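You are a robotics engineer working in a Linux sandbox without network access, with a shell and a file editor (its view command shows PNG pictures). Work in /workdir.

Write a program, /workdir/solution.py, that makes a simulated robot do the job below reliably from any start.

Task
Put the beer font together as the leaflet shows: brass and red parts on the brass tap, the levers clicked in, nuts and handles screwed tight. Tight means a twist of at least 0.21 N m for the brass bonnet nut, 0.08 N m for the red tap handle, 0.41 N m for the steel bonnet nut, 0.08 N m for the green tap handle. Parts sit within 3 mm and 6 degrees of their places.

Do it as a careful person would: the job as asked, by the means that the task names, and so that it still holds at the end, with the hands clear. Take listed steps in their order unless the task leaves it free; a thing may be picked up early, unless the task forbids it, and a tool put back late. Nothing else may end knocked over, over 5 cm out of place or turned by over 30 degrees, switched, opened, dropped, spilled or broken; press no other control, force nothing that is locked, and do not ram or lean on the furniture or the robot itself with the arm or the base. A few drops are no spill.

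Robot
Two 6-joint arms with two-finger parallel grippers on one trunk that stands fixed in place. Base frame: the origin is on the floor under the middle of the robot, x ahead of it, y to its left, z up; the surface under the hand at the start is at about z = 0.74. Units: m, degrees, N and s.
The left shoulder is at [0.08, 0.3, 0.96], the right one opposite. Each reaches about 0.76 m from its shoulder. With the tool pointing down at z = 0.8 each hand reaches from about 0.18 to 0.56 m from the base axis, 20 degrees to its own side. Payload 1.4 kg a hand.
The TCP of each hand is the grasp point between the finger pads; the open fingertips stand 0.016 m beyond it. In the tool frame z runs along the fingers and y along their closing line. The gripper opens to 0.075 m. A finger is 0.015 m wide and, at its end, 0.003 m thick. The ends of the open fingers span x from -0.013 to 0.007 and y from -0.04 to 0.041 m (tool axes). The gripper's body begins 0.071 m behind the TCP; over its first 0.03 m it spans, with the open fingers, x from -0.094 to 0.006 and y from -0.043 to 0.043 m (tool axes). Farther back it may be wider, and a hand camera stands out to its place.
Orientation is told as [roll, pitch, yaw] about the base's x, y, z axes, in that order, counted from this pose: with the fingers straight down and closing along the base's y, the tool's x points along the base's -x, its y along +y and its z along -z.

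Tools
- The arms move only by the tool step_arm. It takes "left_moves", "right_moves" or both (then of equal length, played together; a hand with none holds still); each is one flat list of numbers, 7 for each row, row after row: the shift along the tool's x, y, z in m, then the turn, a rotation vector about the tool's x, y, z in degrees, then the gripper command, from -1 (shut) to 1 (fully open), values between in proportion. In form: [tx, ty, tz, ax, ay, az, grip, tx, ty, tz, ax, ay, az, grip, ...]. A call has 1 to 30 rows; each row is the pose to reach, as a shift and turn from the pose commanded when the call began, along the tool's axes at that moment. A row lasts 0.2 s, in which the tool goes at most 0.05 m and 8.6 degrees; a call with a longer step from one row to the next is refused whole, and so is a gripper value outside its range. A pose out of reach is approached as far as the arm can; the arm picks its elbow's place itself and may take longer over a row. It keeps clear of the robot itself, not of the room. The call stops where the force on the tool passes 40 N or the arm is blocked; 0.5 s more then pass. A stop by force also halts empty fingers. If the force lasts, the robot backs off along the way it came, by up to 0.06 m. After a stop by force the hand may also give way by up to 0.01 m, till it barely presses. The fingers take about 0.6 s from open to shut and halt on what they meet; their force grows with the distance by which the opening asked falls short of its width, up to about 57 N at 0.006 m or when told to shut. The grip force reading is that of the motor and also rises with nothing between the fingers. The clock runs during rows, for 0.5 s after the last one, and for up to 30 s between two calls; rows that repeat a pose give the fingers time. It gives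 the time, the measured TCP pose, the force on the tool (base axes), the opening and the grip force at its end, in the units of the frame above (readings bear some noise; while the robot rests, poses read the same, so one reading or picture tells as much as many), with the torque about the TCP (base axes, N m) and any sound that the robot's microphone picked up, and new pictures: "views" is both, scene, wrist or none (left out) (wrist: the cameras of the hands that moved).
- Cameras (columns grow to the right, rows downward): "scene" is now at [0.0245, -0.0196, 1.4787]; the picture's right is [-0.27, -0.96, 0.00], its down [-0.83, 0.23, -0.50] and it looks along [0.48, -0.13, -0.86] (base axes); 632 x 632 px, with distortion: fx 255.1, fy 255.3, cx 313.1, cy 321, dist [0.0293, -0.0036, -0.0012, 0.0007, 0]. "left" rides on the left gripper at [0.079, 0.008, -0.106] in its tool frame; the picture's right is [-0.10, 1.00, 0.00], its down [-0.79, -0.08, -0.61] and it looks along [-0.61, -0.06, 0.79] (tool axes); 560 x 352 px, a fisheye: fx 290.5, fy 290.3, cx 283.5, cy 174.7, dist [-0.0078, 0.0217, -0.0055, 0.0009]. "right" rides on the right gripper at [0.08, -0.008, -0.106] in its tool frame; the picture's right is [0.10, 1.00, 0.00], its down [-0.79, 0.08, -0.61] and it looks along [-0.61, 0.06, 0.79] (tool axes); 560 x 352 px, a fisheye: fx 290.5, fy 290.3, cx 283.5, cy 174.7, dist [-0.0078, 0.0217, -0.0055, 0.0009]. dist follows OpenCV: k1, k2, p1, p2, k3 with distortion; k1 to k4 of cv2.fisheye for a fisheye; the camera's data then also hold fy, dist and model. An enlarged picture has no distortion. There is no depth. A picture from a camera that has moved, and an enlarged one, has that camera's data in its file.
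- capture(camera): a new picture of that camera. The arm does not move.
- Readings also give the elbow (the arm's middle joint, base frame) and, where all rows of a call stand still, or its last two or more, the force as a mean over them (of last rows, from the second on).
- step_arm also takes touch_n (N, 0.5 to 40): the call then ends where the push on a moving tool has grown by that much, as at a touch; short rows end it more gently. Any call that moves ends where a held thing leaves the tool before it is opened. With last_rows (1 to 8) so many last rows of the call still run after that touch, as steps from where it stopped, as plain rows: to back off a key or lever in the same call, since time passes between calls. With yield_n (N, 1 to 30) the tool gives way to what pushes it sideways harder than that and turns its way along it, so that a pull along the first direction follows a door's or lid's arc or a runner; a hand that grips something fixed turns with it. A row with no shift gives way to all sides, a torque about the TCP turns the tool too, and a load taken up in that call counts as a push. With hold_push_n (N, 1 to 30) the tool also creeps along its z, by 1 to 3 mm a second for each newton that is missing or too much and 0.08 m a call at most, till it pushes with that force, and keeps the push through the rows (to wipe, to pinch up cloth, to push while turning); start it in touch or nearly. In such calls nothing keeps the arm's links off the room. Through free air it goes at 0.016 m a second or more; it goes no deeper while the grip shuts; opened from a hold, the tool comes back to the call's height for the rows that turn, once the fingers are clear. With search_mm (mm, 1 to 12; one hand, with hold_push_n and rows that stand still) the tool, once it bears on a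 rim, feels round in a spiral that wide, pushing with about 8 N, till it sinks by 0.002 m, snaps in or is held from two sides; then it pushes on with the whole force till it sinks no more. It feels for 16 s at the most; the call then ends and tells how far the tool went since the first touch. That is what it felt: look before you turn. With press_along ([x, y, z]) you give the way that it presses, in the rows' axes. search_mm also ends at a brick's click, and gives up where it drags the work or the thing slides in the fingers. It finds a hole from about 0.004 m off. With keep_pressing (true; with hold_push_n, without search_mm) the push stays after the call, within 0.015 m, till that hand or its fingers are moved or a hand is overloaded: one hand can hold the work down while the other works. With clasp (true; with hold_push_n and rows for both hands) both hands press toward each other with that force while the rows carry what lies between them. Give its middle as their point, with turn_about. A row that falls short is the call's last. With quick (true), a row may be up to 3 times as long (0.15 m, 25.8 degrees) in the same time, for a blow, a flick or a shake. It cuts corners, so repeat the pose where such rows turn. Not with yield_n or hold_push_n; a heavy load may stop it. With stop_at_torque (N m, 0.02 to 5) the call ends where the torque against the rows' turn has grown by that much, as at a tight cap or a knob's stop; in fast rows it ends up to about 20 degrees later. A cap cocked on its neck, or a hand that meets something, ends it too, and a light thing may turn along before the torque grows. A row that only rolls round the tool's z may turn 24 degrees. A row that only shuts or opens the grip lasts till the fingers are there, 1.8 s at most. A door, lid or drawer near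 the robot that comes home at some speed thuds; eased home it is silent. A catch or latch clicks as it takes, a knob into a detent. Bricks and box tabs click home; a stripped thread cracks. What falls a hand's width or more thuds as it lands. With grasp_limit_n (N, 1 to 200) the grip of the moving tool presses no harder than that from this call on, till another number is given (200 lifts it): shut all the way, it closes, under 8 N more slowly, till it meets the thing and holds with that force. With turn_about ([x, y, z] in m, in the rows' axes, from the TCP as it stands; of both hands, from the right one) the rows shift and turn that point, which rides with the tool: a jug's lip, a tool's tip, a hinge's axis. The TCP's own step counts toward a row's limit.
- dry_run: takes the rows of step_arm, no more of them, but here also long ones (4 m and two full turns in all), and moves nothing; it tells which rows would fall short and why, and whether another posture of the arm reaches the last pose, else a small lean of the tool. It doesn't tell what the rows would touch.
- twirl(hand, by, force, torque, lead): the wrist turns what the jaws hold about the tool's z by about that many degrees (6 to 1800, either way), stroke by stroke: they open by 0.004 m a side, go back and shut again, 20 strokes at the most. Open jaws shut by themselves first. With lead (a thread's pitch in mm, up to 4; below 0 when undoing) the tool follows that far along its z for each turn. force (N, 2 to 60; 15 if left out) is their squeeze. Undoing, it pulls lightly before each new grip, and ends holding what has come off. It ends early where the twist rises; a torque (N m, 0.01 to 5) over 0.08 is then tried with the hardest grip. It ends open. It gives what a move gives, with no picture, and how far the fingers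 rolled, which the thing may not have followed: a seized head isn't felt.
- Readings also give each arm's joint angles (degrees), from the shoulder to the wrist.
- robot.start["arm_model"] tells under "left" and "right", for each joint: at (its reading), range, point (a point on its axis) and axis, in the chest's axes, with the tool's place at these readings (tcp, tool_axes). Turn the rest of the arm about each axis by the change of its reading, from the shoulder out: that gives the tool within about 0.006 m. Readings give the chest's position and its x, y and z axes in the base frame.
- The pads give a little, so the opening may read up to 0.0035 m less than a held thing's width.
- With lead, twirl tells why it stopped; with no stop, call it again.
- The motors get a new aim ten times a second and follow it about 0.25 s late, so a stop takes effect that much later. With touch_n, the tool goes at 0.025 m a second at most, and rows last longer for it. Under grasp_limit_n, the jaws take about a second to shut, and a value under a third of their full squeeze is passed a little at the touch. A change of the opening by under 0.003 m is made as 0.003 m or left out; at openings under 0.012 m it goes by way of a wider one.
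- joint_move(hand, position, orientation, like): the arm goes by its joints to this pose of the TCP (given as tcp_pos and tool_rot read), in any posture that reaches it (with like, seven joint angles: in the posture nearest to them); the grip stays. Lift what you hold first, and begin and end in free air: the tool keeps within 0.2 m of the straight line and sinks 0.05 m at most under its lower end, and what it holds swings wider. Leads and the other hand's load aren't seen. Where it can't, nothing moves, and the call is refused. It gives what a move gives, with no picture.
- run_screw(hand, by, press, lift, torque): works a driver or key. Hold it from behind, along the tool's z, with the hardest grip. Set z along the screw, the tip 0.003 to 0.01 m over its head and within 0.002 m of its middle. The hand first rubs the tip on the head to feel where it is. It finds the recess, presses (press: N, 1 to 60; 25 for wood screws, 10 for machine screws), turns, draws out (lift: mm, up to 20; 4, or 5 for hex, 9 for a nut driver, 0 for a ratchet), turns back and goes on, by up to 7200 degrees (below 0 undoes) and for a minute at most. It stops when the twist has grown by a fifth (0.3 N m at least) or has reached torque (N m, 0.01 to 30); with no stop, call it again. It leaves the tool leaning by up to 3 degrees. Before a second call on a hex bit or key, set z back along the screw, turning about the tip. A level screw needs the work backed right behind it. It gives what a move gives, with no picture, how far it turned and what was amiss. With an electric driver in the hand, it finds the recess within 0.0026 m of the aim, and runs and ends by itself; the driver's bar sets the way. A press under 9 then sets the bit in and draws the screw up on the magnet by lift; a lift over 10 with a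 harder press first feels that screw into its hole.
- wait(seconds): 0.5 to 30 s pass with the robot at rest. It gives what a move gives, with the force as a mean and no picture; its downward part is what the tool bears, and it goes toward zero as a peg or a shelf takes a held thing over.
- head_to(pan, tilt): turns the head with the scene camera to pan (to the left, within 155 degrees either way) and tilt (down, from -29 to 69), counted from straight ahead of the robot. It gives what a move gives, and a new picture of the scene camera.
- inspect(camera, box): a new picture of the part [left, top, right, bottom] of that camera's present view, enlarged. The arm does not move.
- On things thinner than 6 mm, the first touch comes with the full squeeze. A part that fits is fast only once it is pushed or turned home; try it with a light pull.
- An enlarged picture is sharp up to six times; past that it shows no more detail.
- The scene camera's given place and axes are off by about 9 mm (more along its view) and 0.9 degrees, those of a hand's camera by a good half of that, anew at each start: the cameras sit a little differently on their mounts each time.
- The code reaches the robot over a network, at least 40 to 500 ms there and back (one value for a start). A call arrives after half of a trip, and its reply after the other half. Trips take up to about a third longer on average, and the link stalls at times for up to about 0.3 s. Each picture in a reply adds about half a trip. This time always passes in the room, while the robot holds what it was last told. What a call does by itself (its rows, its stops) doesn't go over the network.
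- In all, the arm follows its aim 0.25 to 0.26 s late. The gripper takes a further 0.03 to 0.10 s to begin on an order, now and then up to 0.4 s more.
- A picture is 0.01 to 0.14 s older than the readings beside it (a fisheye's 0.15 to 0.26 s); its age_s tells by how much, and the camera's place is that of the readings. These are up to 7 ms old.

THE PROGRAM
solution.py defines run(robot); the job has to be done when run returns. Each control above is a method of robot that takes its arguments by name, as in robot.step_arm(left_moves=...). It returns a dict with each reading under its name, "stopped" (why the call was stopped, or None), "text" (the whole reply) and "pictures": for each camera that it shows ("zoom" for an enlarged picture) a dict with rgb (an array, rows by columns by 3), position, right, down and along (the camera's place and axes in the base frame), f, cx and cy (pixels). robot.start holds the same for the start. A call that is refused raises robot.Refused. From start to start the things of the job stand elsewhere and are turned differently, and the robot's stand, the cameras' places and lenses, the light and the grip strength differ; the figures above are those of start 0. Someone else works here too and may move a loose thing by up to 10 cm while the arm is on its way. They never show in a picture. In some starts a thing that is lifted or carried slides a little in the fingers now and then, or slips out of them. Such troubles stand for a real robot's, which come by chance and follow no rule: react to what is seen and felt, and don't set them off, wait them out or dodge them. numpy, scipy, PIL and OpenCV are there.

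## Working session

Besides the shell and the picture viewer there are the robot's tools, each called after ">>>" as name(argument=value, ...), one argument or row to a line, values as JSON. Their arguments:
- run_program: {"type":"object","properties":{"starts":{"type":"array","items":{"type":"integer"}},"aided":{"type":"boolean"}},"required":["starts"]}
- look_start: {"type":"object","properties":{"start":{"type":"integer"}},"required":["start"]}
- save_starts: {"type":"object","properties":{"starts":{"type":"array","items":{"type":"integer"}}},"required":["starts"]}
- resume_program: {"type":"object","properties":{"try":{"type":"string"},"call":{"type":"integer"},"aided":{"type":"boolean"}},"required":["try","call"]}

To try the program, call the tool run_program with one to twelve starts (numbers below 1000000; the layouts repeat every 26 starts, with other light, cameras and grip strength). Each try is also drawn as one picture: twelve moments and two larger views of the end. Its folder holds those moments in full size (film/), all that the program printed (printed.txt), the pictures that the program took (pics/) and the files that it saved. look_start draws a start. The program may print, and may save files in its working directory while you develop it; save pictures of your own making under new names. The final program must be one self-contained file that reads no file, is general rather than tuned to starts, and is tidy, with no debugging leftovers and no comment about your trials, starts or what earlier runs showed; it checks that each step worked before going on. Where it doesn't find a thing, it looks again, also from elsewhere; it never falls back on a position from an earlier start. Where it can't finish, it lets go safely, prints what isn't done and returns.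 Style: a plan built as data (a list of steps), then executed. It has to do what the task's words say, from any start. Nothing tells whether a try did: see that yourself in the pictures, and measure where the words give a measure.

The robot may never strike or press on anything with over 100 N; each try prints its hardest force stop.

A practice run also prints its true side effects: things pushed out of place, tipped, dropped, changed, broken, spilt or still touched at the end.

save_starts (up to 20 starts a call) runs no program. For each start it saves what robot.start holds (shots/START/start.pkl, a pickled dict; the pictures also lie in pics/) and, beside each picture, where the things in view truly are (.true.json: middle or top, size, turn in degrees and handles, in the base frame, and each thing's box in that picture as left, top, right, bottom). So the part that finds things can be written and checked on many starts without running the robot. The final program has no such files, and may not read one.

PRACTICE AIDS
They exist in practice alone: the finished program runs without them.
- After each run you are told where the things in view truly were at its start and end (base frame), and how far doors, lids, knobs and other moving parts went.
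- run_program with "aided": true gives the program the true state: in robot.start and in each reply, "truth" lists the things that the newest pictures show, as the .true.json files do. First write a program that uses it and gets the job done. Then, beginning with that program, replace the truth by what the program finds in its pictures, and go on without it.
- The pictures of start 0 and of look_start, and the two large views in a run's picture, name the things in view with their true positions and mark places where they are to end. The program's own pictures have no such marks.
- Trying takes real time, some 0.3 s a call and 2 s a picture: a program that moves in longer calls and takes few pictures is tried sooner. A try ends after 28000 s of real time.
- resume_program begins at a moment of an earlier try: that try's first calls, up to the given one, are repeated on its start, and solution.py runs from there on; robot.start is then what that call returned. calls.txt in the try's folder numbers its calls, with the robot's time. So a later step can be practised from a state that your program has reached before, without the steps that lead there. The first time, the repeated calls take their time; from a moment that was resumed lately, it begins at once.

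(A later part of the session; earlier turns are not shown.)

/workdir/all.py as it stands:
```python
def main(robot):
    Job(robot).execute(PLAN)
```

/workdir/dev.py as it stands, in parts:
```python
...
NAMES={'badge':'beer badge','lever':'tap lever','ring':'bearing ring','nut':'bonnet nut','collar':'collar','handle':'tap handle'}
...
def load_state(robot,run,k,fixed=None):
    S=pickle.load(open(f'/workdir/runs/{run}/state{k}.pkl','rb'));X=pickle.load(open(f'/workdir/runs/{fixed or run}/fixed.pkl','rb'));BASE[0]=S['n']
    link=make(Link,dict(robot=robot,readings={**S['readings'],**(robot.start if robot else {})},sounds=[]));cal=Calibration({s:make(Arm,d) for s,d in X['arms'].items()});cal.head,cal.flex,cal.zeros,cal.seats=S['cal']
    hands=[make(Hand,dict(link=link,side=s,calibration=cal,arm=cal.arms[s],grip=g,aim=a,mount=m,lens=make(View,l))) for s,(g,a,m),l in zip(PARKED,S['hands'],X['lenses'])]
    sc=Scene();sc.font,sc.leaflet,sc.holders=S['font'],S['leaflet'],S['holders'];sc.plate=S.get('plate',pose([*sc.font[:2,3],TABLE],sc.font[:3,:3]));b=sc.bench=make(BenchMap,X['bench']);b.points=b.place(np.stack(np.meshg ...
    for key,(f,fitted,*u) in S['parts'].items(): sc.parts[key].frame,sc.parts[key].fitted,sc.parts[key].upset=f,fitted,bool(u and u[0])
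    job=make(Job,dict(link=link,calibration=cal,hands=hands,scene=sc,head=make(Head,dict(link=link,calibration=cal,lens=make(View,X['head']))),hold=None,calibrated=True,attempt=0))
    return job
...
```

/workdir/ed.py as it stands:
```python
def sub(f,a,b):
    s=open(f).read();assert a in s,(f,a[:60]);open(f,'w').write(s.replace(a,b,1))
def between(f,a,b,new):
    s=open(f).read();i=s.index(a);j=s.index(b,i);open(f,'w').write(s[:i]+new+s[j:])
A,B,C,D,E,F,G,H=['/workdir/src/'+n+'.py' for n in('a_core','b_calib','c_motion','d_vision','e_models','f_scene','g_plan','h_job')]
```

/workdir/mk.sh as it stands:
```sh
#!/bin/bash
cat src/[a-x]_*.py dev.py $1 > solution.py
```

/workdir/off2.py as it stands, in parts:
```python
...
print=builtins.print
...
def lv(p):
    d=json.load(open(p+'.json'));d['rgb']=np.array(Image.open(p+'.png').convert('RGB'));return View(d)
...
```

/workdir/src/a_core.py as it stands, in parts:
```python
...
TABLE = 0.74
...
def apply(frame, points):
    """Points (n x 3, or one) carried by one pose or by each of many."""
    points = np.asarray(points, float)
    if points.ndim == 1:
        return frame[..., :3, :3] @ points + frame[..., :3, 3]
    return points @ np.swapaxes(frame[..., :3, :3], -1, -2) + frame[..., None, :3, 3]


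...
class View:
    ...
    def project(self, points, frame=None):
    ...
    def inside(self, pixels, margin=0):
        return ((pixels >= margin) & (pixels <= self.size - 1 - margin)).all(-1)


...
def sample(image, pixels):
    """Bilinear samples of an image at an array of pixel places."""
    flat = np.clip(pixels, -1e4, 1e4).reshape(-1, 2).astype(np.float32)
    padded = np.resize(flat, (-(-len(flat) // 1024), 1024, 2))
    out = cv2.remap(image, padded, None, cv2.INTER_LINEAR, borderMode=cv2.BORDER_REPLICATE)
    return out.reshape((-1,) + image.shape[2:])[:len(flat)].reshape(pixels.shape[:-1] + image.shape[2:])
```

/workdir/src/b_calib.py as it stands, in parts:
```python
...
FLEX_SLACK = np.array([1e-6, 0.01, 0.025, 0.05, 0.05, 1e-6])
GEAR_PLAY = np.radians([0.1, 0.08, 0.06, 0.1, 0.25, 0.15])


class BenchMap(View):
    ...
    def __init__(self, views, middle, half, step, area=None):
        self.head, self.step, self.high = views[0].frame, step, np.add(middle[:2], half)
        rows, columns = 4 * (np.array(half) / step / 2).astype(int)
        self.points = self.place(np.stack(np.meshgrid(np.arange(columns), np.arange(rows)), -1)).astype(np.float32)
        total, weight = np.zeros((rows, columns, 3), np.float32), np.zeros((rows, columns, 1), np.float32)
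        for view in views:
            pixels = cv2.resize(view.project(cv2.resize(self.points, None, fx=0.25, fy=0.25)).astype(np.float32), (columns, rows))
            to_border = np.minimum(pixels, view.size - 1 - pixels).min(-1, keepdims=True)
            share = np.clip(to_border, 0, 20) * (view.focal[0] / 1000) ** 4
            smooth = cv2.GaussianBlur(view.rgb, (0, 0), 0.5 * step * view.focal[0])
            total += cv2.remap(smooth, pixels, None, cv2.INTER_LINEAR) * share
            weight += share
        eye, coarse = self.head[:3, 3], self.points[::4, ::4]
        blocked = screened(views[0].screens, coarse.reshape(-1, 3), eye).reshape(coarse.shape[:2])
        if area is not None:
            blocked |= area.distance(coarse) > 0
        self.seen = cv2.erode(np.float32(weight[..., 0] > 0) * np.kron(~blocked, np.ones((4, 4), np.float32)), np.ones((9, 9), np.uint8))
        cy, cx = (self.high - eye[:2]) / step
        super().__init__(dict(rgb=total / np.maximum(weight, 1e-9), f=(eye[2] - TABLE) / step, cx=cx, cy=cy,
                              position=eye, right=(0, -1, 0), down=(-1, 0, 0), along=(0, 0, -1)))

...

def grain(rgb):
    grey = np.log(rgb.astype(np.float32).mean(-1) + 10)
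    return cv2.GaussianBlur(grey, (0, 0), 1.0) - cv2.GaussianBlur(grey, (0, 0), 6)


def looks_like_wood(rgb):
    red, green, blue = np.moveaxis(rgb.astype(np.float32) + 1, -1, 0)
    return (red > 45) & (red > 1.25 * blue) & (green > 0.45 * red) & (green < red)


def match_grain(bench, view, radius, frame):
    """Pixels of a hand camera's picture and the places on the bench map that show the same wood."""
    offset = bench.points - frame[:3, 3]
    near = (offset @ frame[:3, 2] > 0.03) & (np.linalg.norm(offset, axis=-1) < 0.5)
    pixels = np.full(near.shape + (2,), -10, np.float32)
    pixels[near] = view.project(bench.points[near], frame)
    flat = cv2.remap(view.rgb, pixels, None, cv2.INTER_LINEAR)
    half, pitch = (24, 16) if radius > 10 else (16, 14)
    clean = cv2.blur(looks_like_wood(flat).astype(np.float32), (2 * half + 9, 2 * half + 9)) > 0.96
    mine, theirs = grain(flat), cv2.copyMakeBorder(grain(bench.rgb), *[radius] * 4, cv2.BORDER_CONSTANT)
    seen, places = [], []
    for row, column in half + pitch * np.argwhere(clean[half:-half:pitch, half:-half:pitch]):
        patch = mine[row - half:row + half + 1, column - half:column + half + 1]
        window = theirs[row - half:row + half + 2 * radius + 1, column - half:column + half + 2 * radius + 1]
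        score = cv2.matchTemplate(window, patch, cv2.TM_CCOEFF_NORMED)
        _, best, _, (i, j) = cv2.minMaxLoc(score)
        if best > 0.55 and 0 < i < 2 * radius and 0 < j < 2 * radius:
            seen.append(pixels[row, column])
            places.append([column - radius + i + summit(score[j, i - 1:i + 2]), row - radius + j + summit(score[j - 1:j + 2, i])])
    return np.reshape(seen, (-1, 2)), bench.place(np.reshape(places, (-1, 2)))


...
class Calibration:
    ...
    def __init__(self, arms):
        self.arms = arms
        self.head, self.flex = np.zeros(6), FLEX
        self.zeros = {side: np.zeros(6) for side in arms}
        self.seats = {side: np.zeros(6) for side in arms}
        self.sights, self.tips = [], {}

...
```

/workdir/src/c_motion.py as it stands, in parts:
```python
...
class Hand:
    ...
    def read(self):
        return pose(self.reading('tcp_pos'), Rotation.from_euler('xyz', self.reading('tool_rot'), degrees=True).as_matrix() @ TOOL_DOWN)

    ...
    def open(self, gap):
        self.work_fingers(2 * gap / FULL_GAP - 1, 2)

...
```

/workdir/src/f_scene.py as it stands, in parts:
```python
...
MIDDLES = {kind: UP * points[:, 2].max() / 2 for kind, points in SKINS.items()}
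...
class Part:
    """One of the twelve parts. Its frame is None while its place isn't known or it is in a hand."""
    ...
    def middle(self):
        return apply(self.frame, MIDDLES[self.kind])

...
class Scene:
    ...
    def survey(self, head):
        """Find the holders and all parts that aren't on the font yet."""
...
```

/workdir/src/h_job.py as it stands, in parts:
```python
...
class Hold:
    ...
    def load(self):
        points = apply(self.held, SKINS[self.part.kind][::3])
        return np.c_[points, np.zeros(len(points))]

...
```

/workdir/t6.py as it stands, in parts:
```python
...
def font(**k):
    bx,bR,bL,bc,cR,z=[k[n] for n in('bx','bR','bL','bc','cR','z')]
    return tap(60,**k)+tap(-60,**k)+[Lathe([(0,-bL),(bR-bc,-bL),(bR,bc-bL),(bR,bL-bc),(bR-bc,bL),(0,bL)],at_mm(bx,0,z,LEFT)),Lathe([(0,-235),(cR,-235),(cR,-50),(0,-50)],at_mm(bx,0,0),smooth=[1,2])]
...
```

```bash
cd /workdir && python3 - <<'X'
from ed import *
sub(B,"GEAR_PLAY = np.radians([0.1, 0.08, 0.06, 0.1, 0.25, 0.15])\n","GEAR_PLAY = np.radians([0.1, 0.08, 0.06, 0.1, 0.25, 0.15])\nWOOD = np.array([157, 112, 73])\n")
sub(B,"        super().__init__(dict(rgb=total / np.maximum(weight, 1e-9), f=","        rgb = balanced(total / np.maximum(weight, 1e-9), self.seen > 0)\n        super().__init__(dict(rgb=rgb, f=")
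sub(B,"def grain(rgb):",'''def balanced(rgb, where):
    """A picture rid of its camera's colour cast and brightness, judged by the wood: the warmer of some pixels."""
    if not where.any():
        return rgb
    colours = rgb[where] + 1.0
    warmth = np.log(colours[:, 0] / colours[:, 2])
    wood = colours[abs(warmth - np.percentile(warmth, 75, method='nearest')) < 0.2]
    return np.minimum(rgb * np.float32(WOOD / np.median(wood, 0)), 255)


def grain(rgb):''')
sub(B,"    flat = cv2.remap(view.rgb, pixels, None, cv2.INTER_LINEAR)\n","    flat = balanced(cv2.remap(view.rgb, pixels, None, cv2.INTER_LINEAR), view.inside(pixels) & looks_like_wood(bench.rgb))\n")
X
python3 -c "import numpy;print(numpy.__version__)"
cat > t88.py <<'X'
exec(open('/workdir/off2.py').read())
import sys
def note(*a): pass
def one(run,bal):
    job=load_state(None,run,1);sc=job.scene;n=BASE[0]
    L=pickle.load(open(f'/workdir/runs/{run}/log.pkl','rb'))[:n];T={}
    for d in L[-12:]:
        for t in d.get('truth',[]): T[t['name'],t['centre'][1]>sc.font[1,3] and 'ring' in t['name']]=t
    b=sc.bench;b.rgb=b.rgb.astype(np.float32);b.seen=b.seen.astype(np.float32);b.fields={}
    if bal: b.rgb=balanced(b.rgb,b.seen>0)
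    sc.map_bench=lambda *a:None
    for p in sc.parts.values(): p.frame=None
    S={};ch=Part.choose
    def choose(p,found,least):
        r=ch(p,found,least)
        if r and (p.kind,p.tap) not in S:
            s=sorted(found,key=lambda i:-i[1]);far=[x for f,x in s if np.linalg.norm(apply(f,MIDDLES[p.kind])-p.middle)>0.03];S[p.kind,p.tap]=(s[0][1],max(far,default=0))
        return r
    Part.choose=choose;sc.survey(None);Part.choose=ch
    E={}
    for key,p in sc.parts.items():
        c=[t for t in T.values() if t['name']==f'{p.colour} {NAMES[p.kind]}']
        E[key]=None if p.frame is None or not c else min([p.middle-t['centre'] for t in c],key=np.linalg.norm)
    med=np.median([e for e in E.values() if e is not None],0)
    bad=[f'{k}:{e if e is None else np.round((e-med)*1000)}' for k,e in E.items() if e is None or np.linalg.norm(e-med)>0.011]
    w=min((k for k in S),key=lambda k:S[k][0]-S[k][1]);lo=min(S,key=lambda k:S[k][0])
    return '%d %s | %s%s %.2f/%.2f low %.2f'%(len(sc.holders),bad,w[1][0],w[0][:3],*S[w],S[lo][0])
runs=[p.split('/')[1] for p in sorted(glob.glob('runs/0[45]*/fixed.pkl'))]
for run in runs[int(sys.argv[1])::2]: print(run,one(run,0),'  ->  ',one(run,1),flush=True)
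X
(python3 t88.py 0 > o1.txt 2>&1 &) ; timeout 570 python3 t88.py 1 > o2.txt 2>&1; cat o1.txt o2.txt | cut -c1-260
```

```text
2.3.5
043_start0 4 [] | slev 0.59/0.36 low 0.59   ->   4 [] | slev 0.57/0.34 low 0.57
043_start14 4 [] | slev 0.50/0.38 low 0.50   ->   4 [] | slev 0.52/0.34 low 0.52
043_start33 4 ["('badge', 'steel'):[17.  4.  0.]", "('lever', 'steel'):[15. -0. -0.]", "('ring', 'steel'):[11. -3.  0.]", "('handle', 'brass'):[-14.   3.  -1.]"] | slev 0.60/0.36 low 0.60   ->   4 ["('badge', 'steel'):[17.  4.  0.]", "('lever', 'steel'):[15. -
044_start13 4 ["('badge', 'steel'):[-12.  -0.   0.]", "('lever', 'steel'):[-15.  -1.  -0.]", "('collar', 'steel'):[-12.   5.   0.]"] | scol 0.67/0.41 low 0.67   ->   4 ["('badge', 'steel'):[-12.  -0.   0.]", "('lever', 'steel'):[-15.  -1.  -0.]", "('collar', '
044_start54 4 [] | bhan 0.77/0.50 low 0.56   ->   4 [] | slev 0.55/0.29 low 0.55
044_start57 4 [] | slev 0.69/0.37 low 0.69   ->   4 [] | slev 0.68/0.37 low 0.68
048_start17 4 ["('badge', 'steel'):[-18.  -2.   0.]", "('lever', 'steel'):[-17.  -0.  -1.]", "('ring', 'steel'):[-15.   4.   0.]", "('collar', 'brass'):[11.  5.  0.]", "('collar', 'steel'):[-10.   0.  -5.]", "('handle', 'brass'):[16.  3. -1.]"] | slev 0.40/0.3
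043_start13 4 ["('badge', 'steel'):[-11.  -0.   0.]", "('lever', 'steel'):[-15.  -1.  -0.]", "('collar', 'steel'):[-12.   5.   0.]"] | scol 0.66/0.40 low 0.66   ->   4 ["('badge', 'steel'):[-11.  -0.   0.]", "('lever', 'steel'):[-15.  -1.  -0.]", "('collar', '
043_start15 4 [] | slev 0.64/0.38 low 0.64   ->   4 [] | slev 0.64/0.39 low 0.64
043_start35 4 [] | slev 0.61/0.40 low 0.61   ->   4 [] | bcol 0.80/0.45 low 0.61
044_start53 4 [] | slev 0.56/0.39 low 0.56   ->   4 [] | slev 0.56/0.39 low 0.56
044_start55 4 ["('badge', 'steel'):[22.  2.  0.]", "('lever', 'steel'):[16. -4. -0.]", "('ring', 'steel'):[17. -3.  0.]", "('collar', 'steel'):[14.  4.  0.]", "('handle', 'steel'):[12. -1. -1.]"] | slev 0.61/0.29 low 0.61   ->   4 ["('badge', 'steel'):[22.  2.
044_start58 4 [] | slev 0.41/0.33 low 0.41   ->   4 [] | slev 0.41/0.37 low 0.41
048_start18 4 [] | slev 0.54/0.30 low 0.54   ->   4 [] | slev 0.58/0.28 low 0.58
```

```bash
cd /workdir && pkill -f t88.py; python3 - <<'X'
s=open('t88.py').read()
s=s.replace("    med=np.median([e for e in E.values() if e is not None],0)\n","    ok=[k for k in E if E[k] is not None];X=np.array([[*sc.parts[k].middle[:2],1] for k in ok]);Y=np.array([E[k] for k in ok]);c=least_squares(lambda c:(X@c.reshape(3,3)-Y).ravel(),np.zeros(9),loss='cauchy',f_scale=0.003).x.reshape(3,3);med=0\n    for k,x in zip(ok,X): E[k]=E[k]-x@c\n")
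s=s.replace("glob.glob('runs/0[45]*/fixed.pkl')","glob.glob('runs/04[89]*/fixed.pkl')+glob.glob('runs/05*/fixed.pkl'),reverse=True").replace("one(run,0),'  ->  ',","").replace("0.011","0.007")
open('t88.py','w').write(s)
X
(timeout 570 python3 t88.py 0 > o1.txt 2>&1 &) ; timeout 570 python3 t88.py 1 > o2.txt 2>&1; sleep 5; cat o1.txt o2.txt | cut -c1-200
```

```text
053_start130 4 [] | slev 0.56/0.32 low 0.56
050_start113 4 [] | slev 0.61/0.35 low 0.61
050_start110 4 [] | slev 0.43/0.41 low 0.43
050_start108 4 [] | slev 0.50/0.31 low 0.50
049_start120 4 [] | slev 0.59/0.37 low 0.59
049_start115 4 [] | bcol 0.77/0.47 low 0.61
049_start112 4 [] | slev 0.61/0.33 low 0.61
048_start20 4 [] | slev 0.49/0.35 low 0.49
050_start117 4 [] | scol 0.65/0.41 low 0.65
050_start111 4 [] | slev 0.63/0.40 low 0.63
050_start109 4 ["('lever', 'brass'):[ 7. -0.  0.]"] | slev 0.63/0.36 low 0.63
049_start123 4 [] | slev 0.56/0.41 low 0.56
049_start116 4 [] | slev 0.63/0.35 low 0.63
049_start114 4 [] | slev 0.58/0.26 low 0.58
048_start21 4 [] | slev 0.51/0.32 low 0.51
048_start18 4 [] | slev 0.58/0.28 low 0.58
```

>>> save_starts(
  starts=[339,340,341,342,343,344,345,346,347,348,349,350,351,352,353,354,355,356,357,358],
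)

```text
shots/339: start.pkl, pics/000_scene.true.json, pics/000_right.true.json, pics/000_left.true.json
shots/340: start.pkl, pics/000_scene.true.json, pics/000_right.true.json, pics/000_left.true.json
shots/341: start.pkl, pics/000_scene.true.json, pics/000_right.true.json, pics/000_left.true.json
shots/342: start.pkl, pics/000_scene.true.json, pics/000_right.true.json, pics/000_left.true.json
shots/343: start.pkl, pics/000_scene.true.json, pics/000_right.true.json, pics/000_left.true.json
shots/344: start.pkl, pics/000_scene.true.json, pics/000_right.true.json, pics/000_left.true.json
shots/345: start.pkl, pics/000_scene.true.json, pics/000_right.true.json, pics/000_left.true.json
shots/346: start.pkl, pics/000_scene.true.json, pics/000_right.true.json, pics/000_left.true.json
shots/347: start.pkl, pics/000_scene.true.json, pics/000_right.true.json, pics/000_left.true.json
shots/348: start.pkl, pics/000_scene.true.json, pics/000_right.true.json, pics/000_left.true.json
shots/349: start.pkl, pics/000_scene.true.json, pics/000_right.true.json, pics/000_left.true.json
shots/350: start.pkl, pics/000_scene.true.json, pics/000_right.true.json, pics/000_left.true.json
shots/351: start.pkl, pics/000_scene.true.json, pics/000_right.true.json, pics/000_left.true.json
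shots/352: start.pkl, pics/000_scene.true.json, pics/000_right.true.json, pics/000_left.true.json
shots/353: start.pkl, pics/000_scene.true.json, pics/000_right.true.json, pics/000_left.true.json
shots/354: start.pkl, pics/000_scene.true.json, pics/000_right.true.json, pics/000_left.true.json
shots/355: start.pkl, pics/000_scene.true.json, pics/000_right.true.json, pics/000_left.true.json
shots/356: start.pkl, pics/000_scene.true.json, pics/000_right.true.json, pics/000_left.true.json
shots/357: start.pkl, pics/000_scene.true.json, pics/000_right.true.json, pics/000_left.true.json
shots/358: start.pkl, pics/000_scene.true.json, pics/000_right.true.json, pics/000_left.true.json
```

>>> save_starts(
  starts=[359,360,361,362,363,364,365,366,367,368,369,370,371,372,373,374,375,376,377,378],
)

```text
shots/359: start.pkl, pics/000_scene.true.json, pics/000_right.true.json, pics/000_left.true.json
shots/360: start.pkl, pics/000_scene.true.json, pics/000_right.true.json, pics/000_left.true.json
shots/361: start.pkl, pics/000_scene.true.json, pics/000_right.true.json, pics/000_left.true.json
shots/362: start.pkl, pics/000_scene.true.json, pics/000_right.true.json, pics/000_left.true.json
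shots/363: start.pkl, pics/000_scene.true.json, pics/000_right.true.json, pics/000_left.true.json
shots/364: start.pkl, pics/000_scene.true.json, pics/000_right.true.json, pics/000_left.true.json
shots/365: start.pkl, pics/000_scene.true.json, pics/000_right.true.json, pics/000_left.true.json
shots/366: start.pkl, pics/000_scene.true.json, pics/000_right.true.json, pics/000_left.true.json
shots/367: start.pkl, pics/000_scene.true.json, pics/000_right.true.json, pics/000_left.true.json
shots/368: start.pkl, pics/000_scene.true.json, pics/000_right.true.json, pics/000_left.true.json
shots/369: start.pkl, pics/000_scene.true.json, pics/000_right.true.json, pics/000_left.true.json
shots/370: start.pkl, pics/000_scene.true.json, pics/000_right.true.json, pics/000_left.true.json
shots/371: start.pkl, pics/000_scene.true.json, pics/000_right.true.json, pics/000_left.true.json
shots/372: start.pkl, pics/000_scene.true.json, pics/000_right.true.json, pics/000_left.true.json
shots/373: start.pkl, pics/000_scene.true.json, pics/000_right.true.json, pics/000_left.true.json
shots/374: start.pkl, pics/000_scene.true.json, pics/000_right.true.json, pics/000_left.true.json
shots/375: start.pkl, pics/000_scene.true.json, pics/000_right.true.json, pics/000_left.true.json
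shots/376: start.pkl, pics/000_scene.true.json, pics/000_right.true.json, pics/000_left.true.json
shots/377: start.pkl, pics/000_scene.true.json, pics/000_right.true.json, pics/000_left.true.json
shots/378: start.pkl, pics/000_scene.true.json, pics/000_right.true.json, pics/000_left.true.json
```

>>> save_starts(
  starts=[379,380,381,382,383,384,385,386,387,388,389,390,391,392,393,394,395,396,397,398],
)

```text
shots/379: start.pkl, pics/000_scene.true.json, pics/000_right.true.json, pics/000_left.true.json
shots/380: start.pkl, pics/000_scene.true.json, pics/000_right.true.json, pics/000_left.true.json
shots/381: start.pkl, pics/000_scene.true.json, pics/000_right.true.json, pics/000_left.true.json
shots/382: start.pkl, pics/000_scene.true.json, pics/000_right.true.json, pics/000_left.true.json
shots/383: start.pkl, pics/000_scene.true.json, pics/000_right.true.json, pics/000_left.true.json
shots/384: start.pkl, pics/000_scene.true.json, pics/000_right.true.json, pics/000_left.true.json
shots/385: start.pkl, pics/000_scene.true.json, pics/000_right.true.json, pics/000_left.true.json
shots/386: start.pkl, pics/000_scene.true.json, pics/000_right.true.json, pics/000_left.true.json
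shots/387: start.pkl, pics/000_scene.true.json, pics/000_right.true.json, pics/000_left.true.json
shots/388: start.pkl, pics/000_scene.true.json, pics/000_right.true.json, pics/000_left.true.json
shots/389: start.pkl, pics/000_scene.true.json, pics/000_right.true.json, pics/000_left.true.json
shots/390: start.pkl, pics/000_scene.true.json, pics/000_right.true.json, pics/000_left.true.json
shots/391: start.pkl, pics/000_scene.true.json, pics/000_right.true.json, pics/000_left.true.json
shots/392: start.pkl, pics/000_scene.true.json, pics/000_right.true.json, pics/000_left.true.json
shots/393: start.pkl, pics/000_scene.true.json, pics/000_right.true.json, pics/000_left.true.json
shots/394: start.pkl, pics/000_scene.true.json, pics/000_right.true.json, pics/000_left.true.json
shots/395: start.pkl, pics/000_scene.true.json, pics/000_right.true.json, pics/000_left.true.json
shots/396: start.pkl, pics/000_scene.true.json, pics/000_right.true.json, pics/000_left.true.json
shots/397: start.pkl, pics/000_scene.true.json, pics/000_right.true.json, pics/000_left.true.json
shots/398: start.pkl, pics/000_scene.true.json, pics/000_right.true.json, pics/000_left.true.json
```

```bash
cd /workdir && cat > t89.py <<'X'
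exec(open('/workdir/off2.py').read())
np.set_printoptions(precision=2)
S=sorted(map(int,os.listdir('shots')));R={}
P=np.array([[x,y,TABLE] for x in np.linspace(.28,.6,60) for y in np.linspace(-.5,.3,120)])
for cam in('scene','left','right'):
    rows=[]
    for s in S:
        v=lv(f'shots/{s}/pics/000_{cam}');u=v.project(P);u=u[v.inside(u,2)]
        c=sample(v.rgb,u)+1.;w=np.log(c[:,0]/c[:,2]);k=abs(w-np.percentile(w,75))<0.2;m=np.median(c[k],0)
        g=v.rgb.astype(np.float32).mean(-1);hp=g-cv2.blur(g,(3,3));noise=np.median(abs(hp))
        g1=np.hypot(*np.gradient(cv2.GaussianBlur(g,(0,0),0.4)));g2=np.hypot(*np.gradient(cv2.GaussianBlur(g,(0,0),2.5)));t=g1>np.percentile(g1,99.5)
        rows.append([m[1],np.log(m[0]/m[1]),np.log(m[1]/m[2]),noise,np.median(g1[t]/g2[t]),v.focal[0]])
    r=np.array(rows);R[cam]=r
    for j,n in enumerate(('bright','r/g','g/b','noise','sharp','f')):
        o=np.argsort(r[:,j]);print(cam,n,'med %.2f'%np.median(r[:,j]),' '.join('%d:%.2f'%(S[i],r[i,j]) for i in [*o[:3],*o[-3:]]))
X
python3 t89.py
```

```text
scene bright med 98.00 372:64.00 380:70.00 381:73.00 20:132.00 393:137.00 361:149.00
scene r/g med 0.35 356:0.26 332:0.26 14:0.28 380:0.44 317:0.49 130:0.58
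scene g/b med 0.39 321:0.28 394:0.31 396:0.31 398:0.46 300:0.48 130:0.55
scene noise med 0.85 12:0.41 2:0.44 5:0.44 373:1.44 362:1.44 331:1.48
scene sharp med 3.24 377:2.79 11:2.83 330:2.84 322:4.18 342:4.62 130:4.93
scene f med 270.50 317:230.60 332:231.20 385:231.80 382:323.70 342:324.00 117:324.40
left bright med 111.00 4:87.00 130:88.00 338:88.00 310:148.00 14:151.00 336:152.00
left r/g med 0.33 336:0.23 363:0.23 362:0.23 380:0.43 338:0.44 320:0.46
left g/b med 0.39 361:0.28 384:0.29 396:0.29 338:0.49 351:0.50 300:0.51
left noise med 0.81 340:0.48 130:0.52 391:0.52 381:1.52 352:1.52 344:1.63
left sharp med 4.03 327:2.18 364:2.28 389:2.30 1:45.57 305:53.19 398:55.60
left f med 290.50 0:290.50 1:290.50 2:290.50 396:290.50 397:290.50 398:290.50
right bright med 117.50 374:84.00 377:85.00 338:88.00 339:162.00 20:164.00 397:166.00
right r/g med 0.33 362:0.21 363:0.22 340:0.23 351:0.43 374:0.43 326:0.43
right g/b med 0.40 363:0.29 396:0.31 340:0.31 300:0.48 368:0.48 351:0.50
right noise med 1.07 21:0.74 357:0.74 355:0.78 353:1.67 316:1.67 308:1.67
right sharp med 3.65 117:2.45 130:2.45 309:2.53 335:5.99 377:6.05 374:6.39
right f med 290.50 0:290.50 1:290.50 2:290.50 396:290.50 397:290.50 398:290.50
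```

```bash
cd /workdir && ./mk.sh all.py && cat turns.py
```

```text
import sys,re
for run in sys.argv[1:]:
    step=None;Y={};out=[];tw={}
    for l in open(f'runs/{run}/notes.txt'):
        m=re.search(r'STEP \d+ (\w+) the (.*) clock',l)
        if m: step=m.groups()
        m=re.search(r'on tap (\S+) .*true \[(.*)\] yaw (\S+) tilt (\S+)',l)
        if m: Y[step]=(float(m[3]),m[4],m[1],m[2])
        m=re.search(r'  tighten (\S+)',l)
        if m: tw.setdefault(step,[]).append(m[1])
    for (a,p),v in Y.items():
        if a=='screw': out.append('%s %+.0f (%s)'%(p,(Y['fit',p][0]-v[0]+180)%360-180,'/'.join(tw[a,p])))
        elif v[1] not in '01' or 'badge' in p: out.append('%s tilt %s'%(p,v[1]))
    print(run,'; '.join(out))
```

>>> run_program(
  starts=[130,372,317,362,377,25],
  aided=true,
)

```text
start 130: the program ran to its end; ended at 1882 s after 912 calls; force stops 0; side effects: none; picture: runs/059_start130/film.png
truly, at the start (base frame, m): white bearing ring middle [0.328, 0.184, 0.767], turned 79.0 degrees; brass collar middle [0.313, 0.025, 0.745], turned 40.0 degrees; red beer badge middle [0.432, 0.171, 0.797], turned -86.0 degrees; white bearing ring middle [0.42, -0.368, 0.767], turned 93.0 degrees; steel collar middle [0.272, -0.469, 0.745], turned -36.0 degrees; green beer badge middle [0.509, -0.449, 0.797], turned -93.0 degrees; brass tap lever middle [0.538, 0.062, 0.746], turned 10.0 degrees; brass bonnet nut middle [0.346, 0.3, 0.749], turned -43.0 degrees; red tap handle middle [0.535, 0.22, 0.752], turned 13.0 degrees; steel tap lever middle [0.326, -0.475, 0.746], turned -112.0 degrees; steel bonnet nut middle [0.305, -0.027, 0.749], turned -13.0 degrees; green tap handle middle [0.355, -0.199, 0.752], turned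 -176.0 degrees; steel parts holder middle [0.42, -0.373, 0.757], turned -87.0 degrees; red badge holder middle [0.43, 0.2, 0.755], turned -86.0 degrees; brass parts holder middle [0.327, 0.179, 0.757], turned -101.0 degrees; green badge holder middle [0.511, -0.419, 0.755], turned -93.0 degrees
truly, at the end (base frame, m): brass collar middle [0.478, -0.028, 0.991], turned 69.0 degrees; red beer badge middle [0.562, -0.028, 1.017], turned -90.0 degrees; white bearing ring middle [0.478, -0.152, 0.978], turned -148.0 degrees; steel collar middle [0.478, -0.152, 0.991], turned 103.0 degrees; green beer badge middle [0.562, -0.152, 1.017], turned -91.0 degrees; brass tap lever middle [0.478, -0.028, 0.985], turned 165.0 degrees; brass bonnet nut middle [0.478, -0.028, 0.977], turned -15.0 degrees; red tap handle middle [0.478, -0.028, 1.044], turned 124.0 degrees; steel tap lever middle [0.478, -0.152, 0.985], turned 174.0 degrees; steel bonnet nut middle [0.478, -0.152, 0.977], turned -83.0 degrees; green tap handle middle [0.478, -0.152, 1.044], turned 169.0 degrees; folded teal t-shirt middle [0.207, 0.601, 0.79], turned -90.0 degrees; folded teal t-shirt middle [0.206, 0.596, 0.77], turned -89.0 degrees; brush strip middle [0.294, -0.712, 0.826], turned -90.0 degrees; folded teal t-shirt middle [0.211, 0.602, 0.75], turned -91.0 degrees; brush strip middle [0.294, -0.764, 0.826], turned -90.0 degrees
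[359] PRINT The brass nut stood a twist of 0.46 N m.
[365] PRINT fit the brass collar: it is not where it was seen
[553] PRINT The red handle stood a twist of 0.28 N m.
[749] PRINT The steel nut stood a twist of 0.70 N m.
[909] PRINT The green handle stood a twist of 0.34 N m.
[912] PRINT The beer font is put together.

start 372: the program ran to its end; ended at 2092 s after 903 calls; force stops 0; side effects: none; picture: runs/059_start372/film.png
truly, at the start (base frame, m): white bearing ring middle [0.387, 0.17, 0.767], turned 90.0 degrees; brass collar middle [0.353, 0.021, 0.745], turned -7.0 degrees; red beer badge middle [0.468, 0.225, 0.797], turned -99.0 degrees; white bearing ring middle [0.388, -0.38, 0.767], turned 91.0 degrees; steel collar middle [0.529, -0.508, 0.745], turned -93.0 degrees; green beer badge middle [0.517, -0.438, 0.797], turned -98.0 degrees; brass tap lever middle [0.435, 0.323, 0.746], turned 26.0 degrees; brass bonnet nut middle [0.576, 0.162, 0.749], turned -115.0 degrees; red tap handle middle [0.331, 0.277, 0.752], turned 168.0 degrees; steel tap lever middle [0.417, -0.25, 0.746], turned -143.0 degrees; steel bonnet nut middle [0.355, -0.247, 0.749], turned 1.0 degrees; green tap handle middle [0.372, -0.145, 0.752], turned 105.0 degrees; steel parts holder middle [0.388, -0.385, 0.757], turned -89.0 degrees; red badge holder middle [0.472, 0.254, 0.755], turned -99.0 degrees; brass parts holder middle [0.387, 0.165, 0.757], turned -90.0 degrees; green badge holder middle [0.521, -0.408, 0.755], turned -98.0 degrees
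truly, at the end (base frame, m): white bearing ring middle [0.528, -0.028, 0.978], turned 117.0 degrees; brass collar middle [0.528, -0.028, 0.991], turned 63.0 degrees; red beer badge middle [0.612, -0.028, 1.017], turned -91.0 degrees; steel collar middle [0.528, -0.152, 0.991], turned -104.0 degrees; green beer badge middle [0.612, -0.152, 1.017], turned -91.0 degrees; brass tap lever middle [0.528, -0.028, 0.985], turned 96.0 degrees; brass bonnet nut middle [0.528, -0.028, 0.977], turned -97.0 degrees; red tap handle middle [0.528, -0.028, 1.044], turned -22.0 degrees; steel tap lever middle [0.528, -0.152, 0.985], turned 127.0 degrees; steel bonnet nut middle [0.528, -0.152, 0.977], turned 54.0 degrees; green tap handle middle [0.528, -0.152, 1.044], turned -91.0 degrees; folded teal t-shirt middle [0.257, 0.601, 0.79], turned -90.0 degrees; folded teal t-shirt middle [0.256, 0.596, 0.77], turned -89.0 degrees; folded teal t-shirt middle [0.261, 0.602, 0.75], turned -91.0 degrees; brush strip middle [0.344, -0.712, 0.826], turned -90.0 degrees; brush strip middle [0.344, -0.764, 0.826], turned -90.0 degrees
[385] PRINT The brass nut stood a twist of 0.42 N m.
[540] PRINT The red handle stood a twist of 0.28 N m.
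[752] PRINT The steel nut stood a twist of 0.76 N m.
[901] PRINT The green handle stood a twist of 0.44 N m.
[903] PRINT The beer font is put together.

start 317: the program ran to its end; ended at 2240 s after 952 calls; force stops 0; side effects: none; picture: runs/059_start317/film.png
truly, at the start (base frame, m): white bearing ring middle [0.41, 0.139, 0.767], turned 87.0 degrees; brass collar middle [0.522, 0.079, 0.745], turned -65.0 degrees; red beer badge middle [0.633, 0.131, 0.797], turned -55.0 degrees; white bearing ring middle [0.399, -0.421, 0.767], turned 91.0 degrees; steel collar middle [0.485, -0.497, 0.745], turned -80.0 degrees; green beer badge middle [0.574, -0.533, 0.797], turned -111.0 degrees; brass tap lever middle [0.363, -0.046, 0.745], turned 113.0 degrees; brass bonnet nut middle [0.446, -0.153, 0.749], turned -88.0 degrees; red tap handle middle [0.631, -0.001, 0.756], turned 21.0 degrees; steel tap lever middle [0.378, -0.32, 0.746], turned 178.0 degrees; steel bonnet nut middle [0.39, -0.114, 0.749], turned -136.0 degrees; green tap handle middle [0.458, -0.087, 0.765], turned 120.0 degrees; steel parts holder middle [0.4, -0.426, 0.757], turned -89.0 degrees; brass parts holder middle [0.41, 0.134, 0.757], turned -93.0 degrees; folded teal t-shirt middle [0.307, 0.551, 0.79], turned -90.0 degrees; folded teal t-shirt middle [0.306, 0.546, 0.77], turned -89.0 degrees
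truly, at the end (base frame, m): white bearing ring middle [0.578, -0.078, 0.978], turned 121.0 degrees; brass collar middle [0.578, -0.078, 0.991], turned -75.0 degrees; red beer badge middle [0.662, -0.078, 1.017], turned -91.0 degrees; steel collar middle [0.578, -0.202, 0.991], turned 40.0 degrees; green beer badge middle [0.662, -0.202, 1.017], turned -90.0 degrees; brass tap lever middle [0.578, -0.078, 0.985], turned -175.0 degrees; brass bonnet nut middle [0.578, -0.078, 0.977], turned -124.0 degrees; red tap handle middle [0.578, -0.078, 1.044], turned 128.0 degrees; steel bonnet nut middle [0.578, -0.202, 0.977], turned -169.0 degrees; green tap handle middle [0.578, -0.202, 1.044], turned -165.0 degrees; folded teal t-shirt middle [0.307, 0.551, 0.79], turned -90.0 degrees; folded teal t-shirt middle [0.306, 0.546, 0.77], turned -89.0 degrees; folded teal t-shirt middle [0.311, 0.552, 0.75], turned -91.0 degrees; brush strip middle [0.394, -0.762, 0.826], turned -90.0 degrees; steel parts holder middle [0.4, -0.426, 0.757], turned -89.0 degrees; brush strip middle [0.394, -0.814, 0.826], turned -90.0 degrees
[375] PRINT The brass nut stood a twist of 0.46 N m.
[520] PRINT The red handle stood a twist of 0.32 N m.
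[771] PRINT The steel nut stood a twist of 0.66 N m.
[950] PRINT The green handle stood a twist of 0.34 N m.
[952] PRINT The beer font is put together.

start 362: the program ran to its end; ended at 1124 s after 538 calls; force stops 0; side effects: bf brass lever on the floor; picture: runs/059_start362/film.png
truly, at the start (base frame, m): white bearing ring middle [0.425, 0.184, 0.767], turned 78.0 degrees; brass collar middle [0.44, -0.071, 0.745], turned 89.0 degrees; red beer badge middle [0.52, 0.212, 0.797], turned -101.0 degrees; white bearing ring middle [0.481, -0.324, 0.767], turned 102.0 degrees; steel collar middle [0.395, -0.387, 0.745], turned 162.0 degrees; green beer badge middle [0.592, -0.425, 0.797], turned -74.0 degrees; brass tap lever middle [0.449, 0.323, 0.746], turned -170.0 degrees; brass bonnet nut middle [0.553, 0.128, 0.749], turned -107.0 degrees; red tap handle middle [0.531, 0.079, 0.752], turned 124.0 degrees; steel tap lever middle [0.593, -0.513, 0.746], turned 128.0 degrees; steel bonnet nut middle [0.419, -0.129, 0.749], turned -168.0 degrees; green tap handle middle [0.387, -0.26, 0.752], turned -173.0 degrees; steel parts holder middle [0.483, -0.329, 0.757], turned -78.0 degrees; brass parts holder middle [0.424, 0.179, 0.757], turned -102.0 degrees; red badge holder middle [0.525, 0.242, 0.755], turned -101.0 degrees; green badge holder middle [0.584, -0.396, 0.755], turned -74.0 degrees
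truly, at the end (base frame, m): white bearing ring middle [0.425, 0.184, 0.767], turned 78.0 degrees; brass collar middle [0.44, -0.071, 0.745], turned 89.0 degrees; red beer badge middle [0.66, -0.028, 1.017], turned -90.0 degrees; white bearing ring middle [0.481, -0.324, 0.767], turned 102.0 degrees; steel collar middle [0.395, -0.387, 0.745], turned 162.0 degrees; green beer badge middle [0.662, -0.152, 1.017], turned -90.0 degrees; brass tap lever middle [0.488, -0.056, 0.007], turned 6.0 degrees; brass bonnet nut middle [0.553, 0.153, 0.749], turned -110.0 degrees; red tap handle middle [0.534, 0.072, 0.752], turned 114.0 degrees; steel tap lever middle [0.593, -0.513, 0.746], turned 128.0 degrees; steel bonnet nut middle [0.419, -0.129, 0.749], turned -168.0 degrees; green tap handle middle [0.387, -0.26, 0.752], turned -173.0 degrees; folded teal t-shirt middle [0.307, 0.601, 0.79], turned -90.0 degrees; folded teal t-shirt middle [0.306, 0.596, 0.77], turned -89.0 degrees; folded teal t-shirt middle [0.311, 0.602, 0.75], turned -91.0 degrees; brush strip middle [0.394, -0.712, 0.826], turned -90.0 degrees
[197] PRINT fit the brass lever: the arm did not get there: stopped in row 6 (left hand): the held thing left 
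[199] PRINT fit the brass lever: it slipped from the fingers
[256] PRINT fit the brass lever: it is not where it was seen
[268] PRINT fit the brass lever: no hand can take it
[309] PRINT fit the brass lever: it is not found
[366] PRINT fit the brass lever: the fingers did not close on it
[411] PRINT fit the brass lever: it is not found
[453] PRINT fit the brass lever: it is not found
[495] PRINT fit the brass lever: it is not found
[537] PRINT fit the brass lever: it is not found
[538] PRINT Not done: fit the brass lever; fit the brass tap's ring; fit the brass nut; screw the brass nut; f

start 377: the program ran to its end; ended at 1877 s after 934 calls; force stops 0; side effects: none; picture: runs/059_start377/film.png
truly, at the start (base frame, m): white bearing ring middle [0.363, 0.243, 0.767], turned 96.0 degrees; brass collar middle [0.523, 0.213, 0.745], turned -52.0 degrees; red beer badge middle [0.438, 0.213, 0.797], turned -93.0 degrees; white bearing ring middle [0.322, -0.337, 0.767], turned 89.0 degrees; steel collar middle [0.296, -0.456, 0.745], turned -180.0 degrees; green beer badge middle [0.496, -0.381, 0.797], turned -102.0 degrees; brass tap lever middle [0.325, 0.33, 0.746], turned 135.0 degrees; brass bonnet nut middle [0.32, 0.025, 0.749], turned -153.0 degrees; red tap handle middle [0.487, 0.268, 0.762], turned 48.0 degrees; steel tap lever middle [0.455, -0.537, 0.746], turned -61.0 degrees; steel bonnet nut middle [0.338, -0.047, 0.749], turned 0.0 degrees; green tap handle middle [0.354, -0.163, 0.752], turned -137.0 degrees; brass parts holder middle [0.364, 0.238, 0.757], turned -84.0 degrees; red badge holder middle [0.439, 0.243, 0.755], turned -93.0 degrees; steel parts holder middle [0.322, -0.342, 0.757], turned -91.0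 degrees; green badge holder middle [0.503, -0.351, 0.755], turned -102.0 degrees
truly, at the end (base frame, m): white bearing ring middle [0.478, -0.028, 0.978], turned 75.0 degrees; brass collar middle [0.479, -0.028, 0.991], turned -143.0 degrees; red beer badge middle [0.562, -0.028, 1.017], turned -90.0 degrees; steel collar middle [0.478, -0.152, 0.991], turned -50.0 degrees; green beer badge middle [0.562, -0.152, 1.017], turned -90.0 degrees; brass tap lever middle [0.478, -0.028, 0.985], turned 36.0 degrees; brass bonnet nut middle [0.478, -0.028, 0.977], turned 150.0 degrees; red tap handle middle [0.478, -0.028, 1.044], turned 99.0 degrees; steel bonnet nut middle [0.478, -0.152, 0.977], turned 30.0 degrees; green tap handle middle [0.478, -0.152, 1.044], turned 168.0 degrees; folded teal t-shirt middle [0.207, 0.601, 0.79], turned -90.0 degrees; folded teal t-shirt middle [0.206, 0.596, 0.77], turned -89.0 degrees; brush strip middle [0.294, -0.712, 0.826], turned -90.0 degrees; folded teal t-shirt middle [0.211, 0.602, 0.75], turned -91.0 degrees; brush strip middle [0.294, -0.764, 0.826], turned -90.0 degrees; brush strip middle [0.294, -0.816, 0.826], turned -90.0 degrees
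[357] PRINT The brass nut stood a twist of 0.43 N m.
[529] PRINT The red handle stood a twist of 0.29 N m.
[783] PRINT The steel nut stood a twist of 0.71 N m.
[931] PRINT The green handle stood a twist of 0.31 N m.
[934] PRINT The beer font is put together.

start 25: the program ran to its end; ended at 1385 s after 664 calls; force stops 0; side effects: none; picture: runs/059_start25/film.png
truly, at the start (base frame, m): white bearing ring middle [0.411, 0.238, 0.767], turned 99.0 degrees; brass collar middle [0.597, 0.145, 0.748], turned 127.0 degrees; red beer badge middle [0.601, 0.22, 0.797], turned -118.0 degrees; white bearing ring middle [0.463, -0.305, 0.767], turned 99.0 degrees; steel collar middle [0.37, -0.047, 0.745], turned 10.0 degrees; green beer badge middle [0.547, -0.255, 0.797], turned -101.0 degrees; brass tap lever middle [0.365, 0.064, 0.746], turned -161.0 degrees; brass bonnet nut middle [0.453, 0.033, 0.749], turned 79.0 degrees; red tap handle middle [0.411, 0.116, 0.761], turned -87.0 degrees; steel tap lever middle [0.434, -0.166, 0.746], turned -59.0 degrees; steel bonnet nut middle [0.396, -0.026, 0.749], turned 73.0 degrees; green tap handle middle [0.382, -0.113, 0.752], turned 127.0 degrees; steel parts holder middle [0.464, -0.31, 0.757], turned -81.0 degrees; brass parts holder middle [0.412, 0.234, 0.757], turned -81.0 degrees; green badge holder middle [0.553, -0.225, 0.755], turned -101.0 degrees; red badge holder middle [0.616, 0.247, 0.755], turned -118.0 degrees
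truly, at the end (base frame, m): white bearing ring middle [0.578, 0.072, 0.978], turned 167.0 degrees; brass collar middle [0.597, 0.145, 0.748], turned 127.0 degrees; red beer badge middle [0.662, 0.072, 1.017], turned -90.0 degrees; white bearing ring middle [0.463, -0.305, 0.767], turned 99.0 degrees; steel collar middle [0.37, -0.047, 0.745], turned 10.0 degrees; green beer badge middle [0.662, -0.052, 1.017], turned -90.0 degrees; brass tap lever middle [0.578, 0.072, 0.985], turned -162.0 degrees; brass bonnet nut middle [0.578, 0.072, 0.977], turned 12.0 degrees; red tap handle middle [0.409, 0.116, 0.761], turned -121.0 degrees; steel tap lever middle [0.434, -0.166, 0.746], turned -59.0 degrees; steel bonnet nut middle [0.396, -0.026, 0.749], turned 73.0 degrees; green tap handle middle [0.382, -0.113, 0.752], turned 127.0 degrees; brush strip middle [0.394, -0.612, 0.826], turned -90.0 degrees; brush strip middle [0.394, -0.664, 0.826], turned -90.0 degrees; folded teal t-shirt middle [0.307, 0.701, 0.79], turned -90.0 degrees; folded teal t-shirt middle [0.306, 0.696, 0.77], turned -89.0 degrees
[380] PRINT The brass nut stood a twist of 0.45 N m.
[392] PRINT fit the brass collar: no hand can take it
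[419] PRINT fit the brass collar: no hand can take it
[461] PRINT fit the brass collar: it is not found
[488] PRINT fit the brass collar: no hand can take it
[509] PRINT fit the brass collar: it is not where it was seen
[551] PRINT fit the brass collar: it is not found
[578] PRINT fit the brass collar: no hand can take it
[605] PRINT fit the brass collar: no hand can take it
[647] PRINT fit the brass collar: it is not found
[663] PRINT fit the brass collar: no hand can take it
[664] PRINT Not done: fit the brass collar; fit the red handle; screw the red handle; fit the steel lever; fit
```

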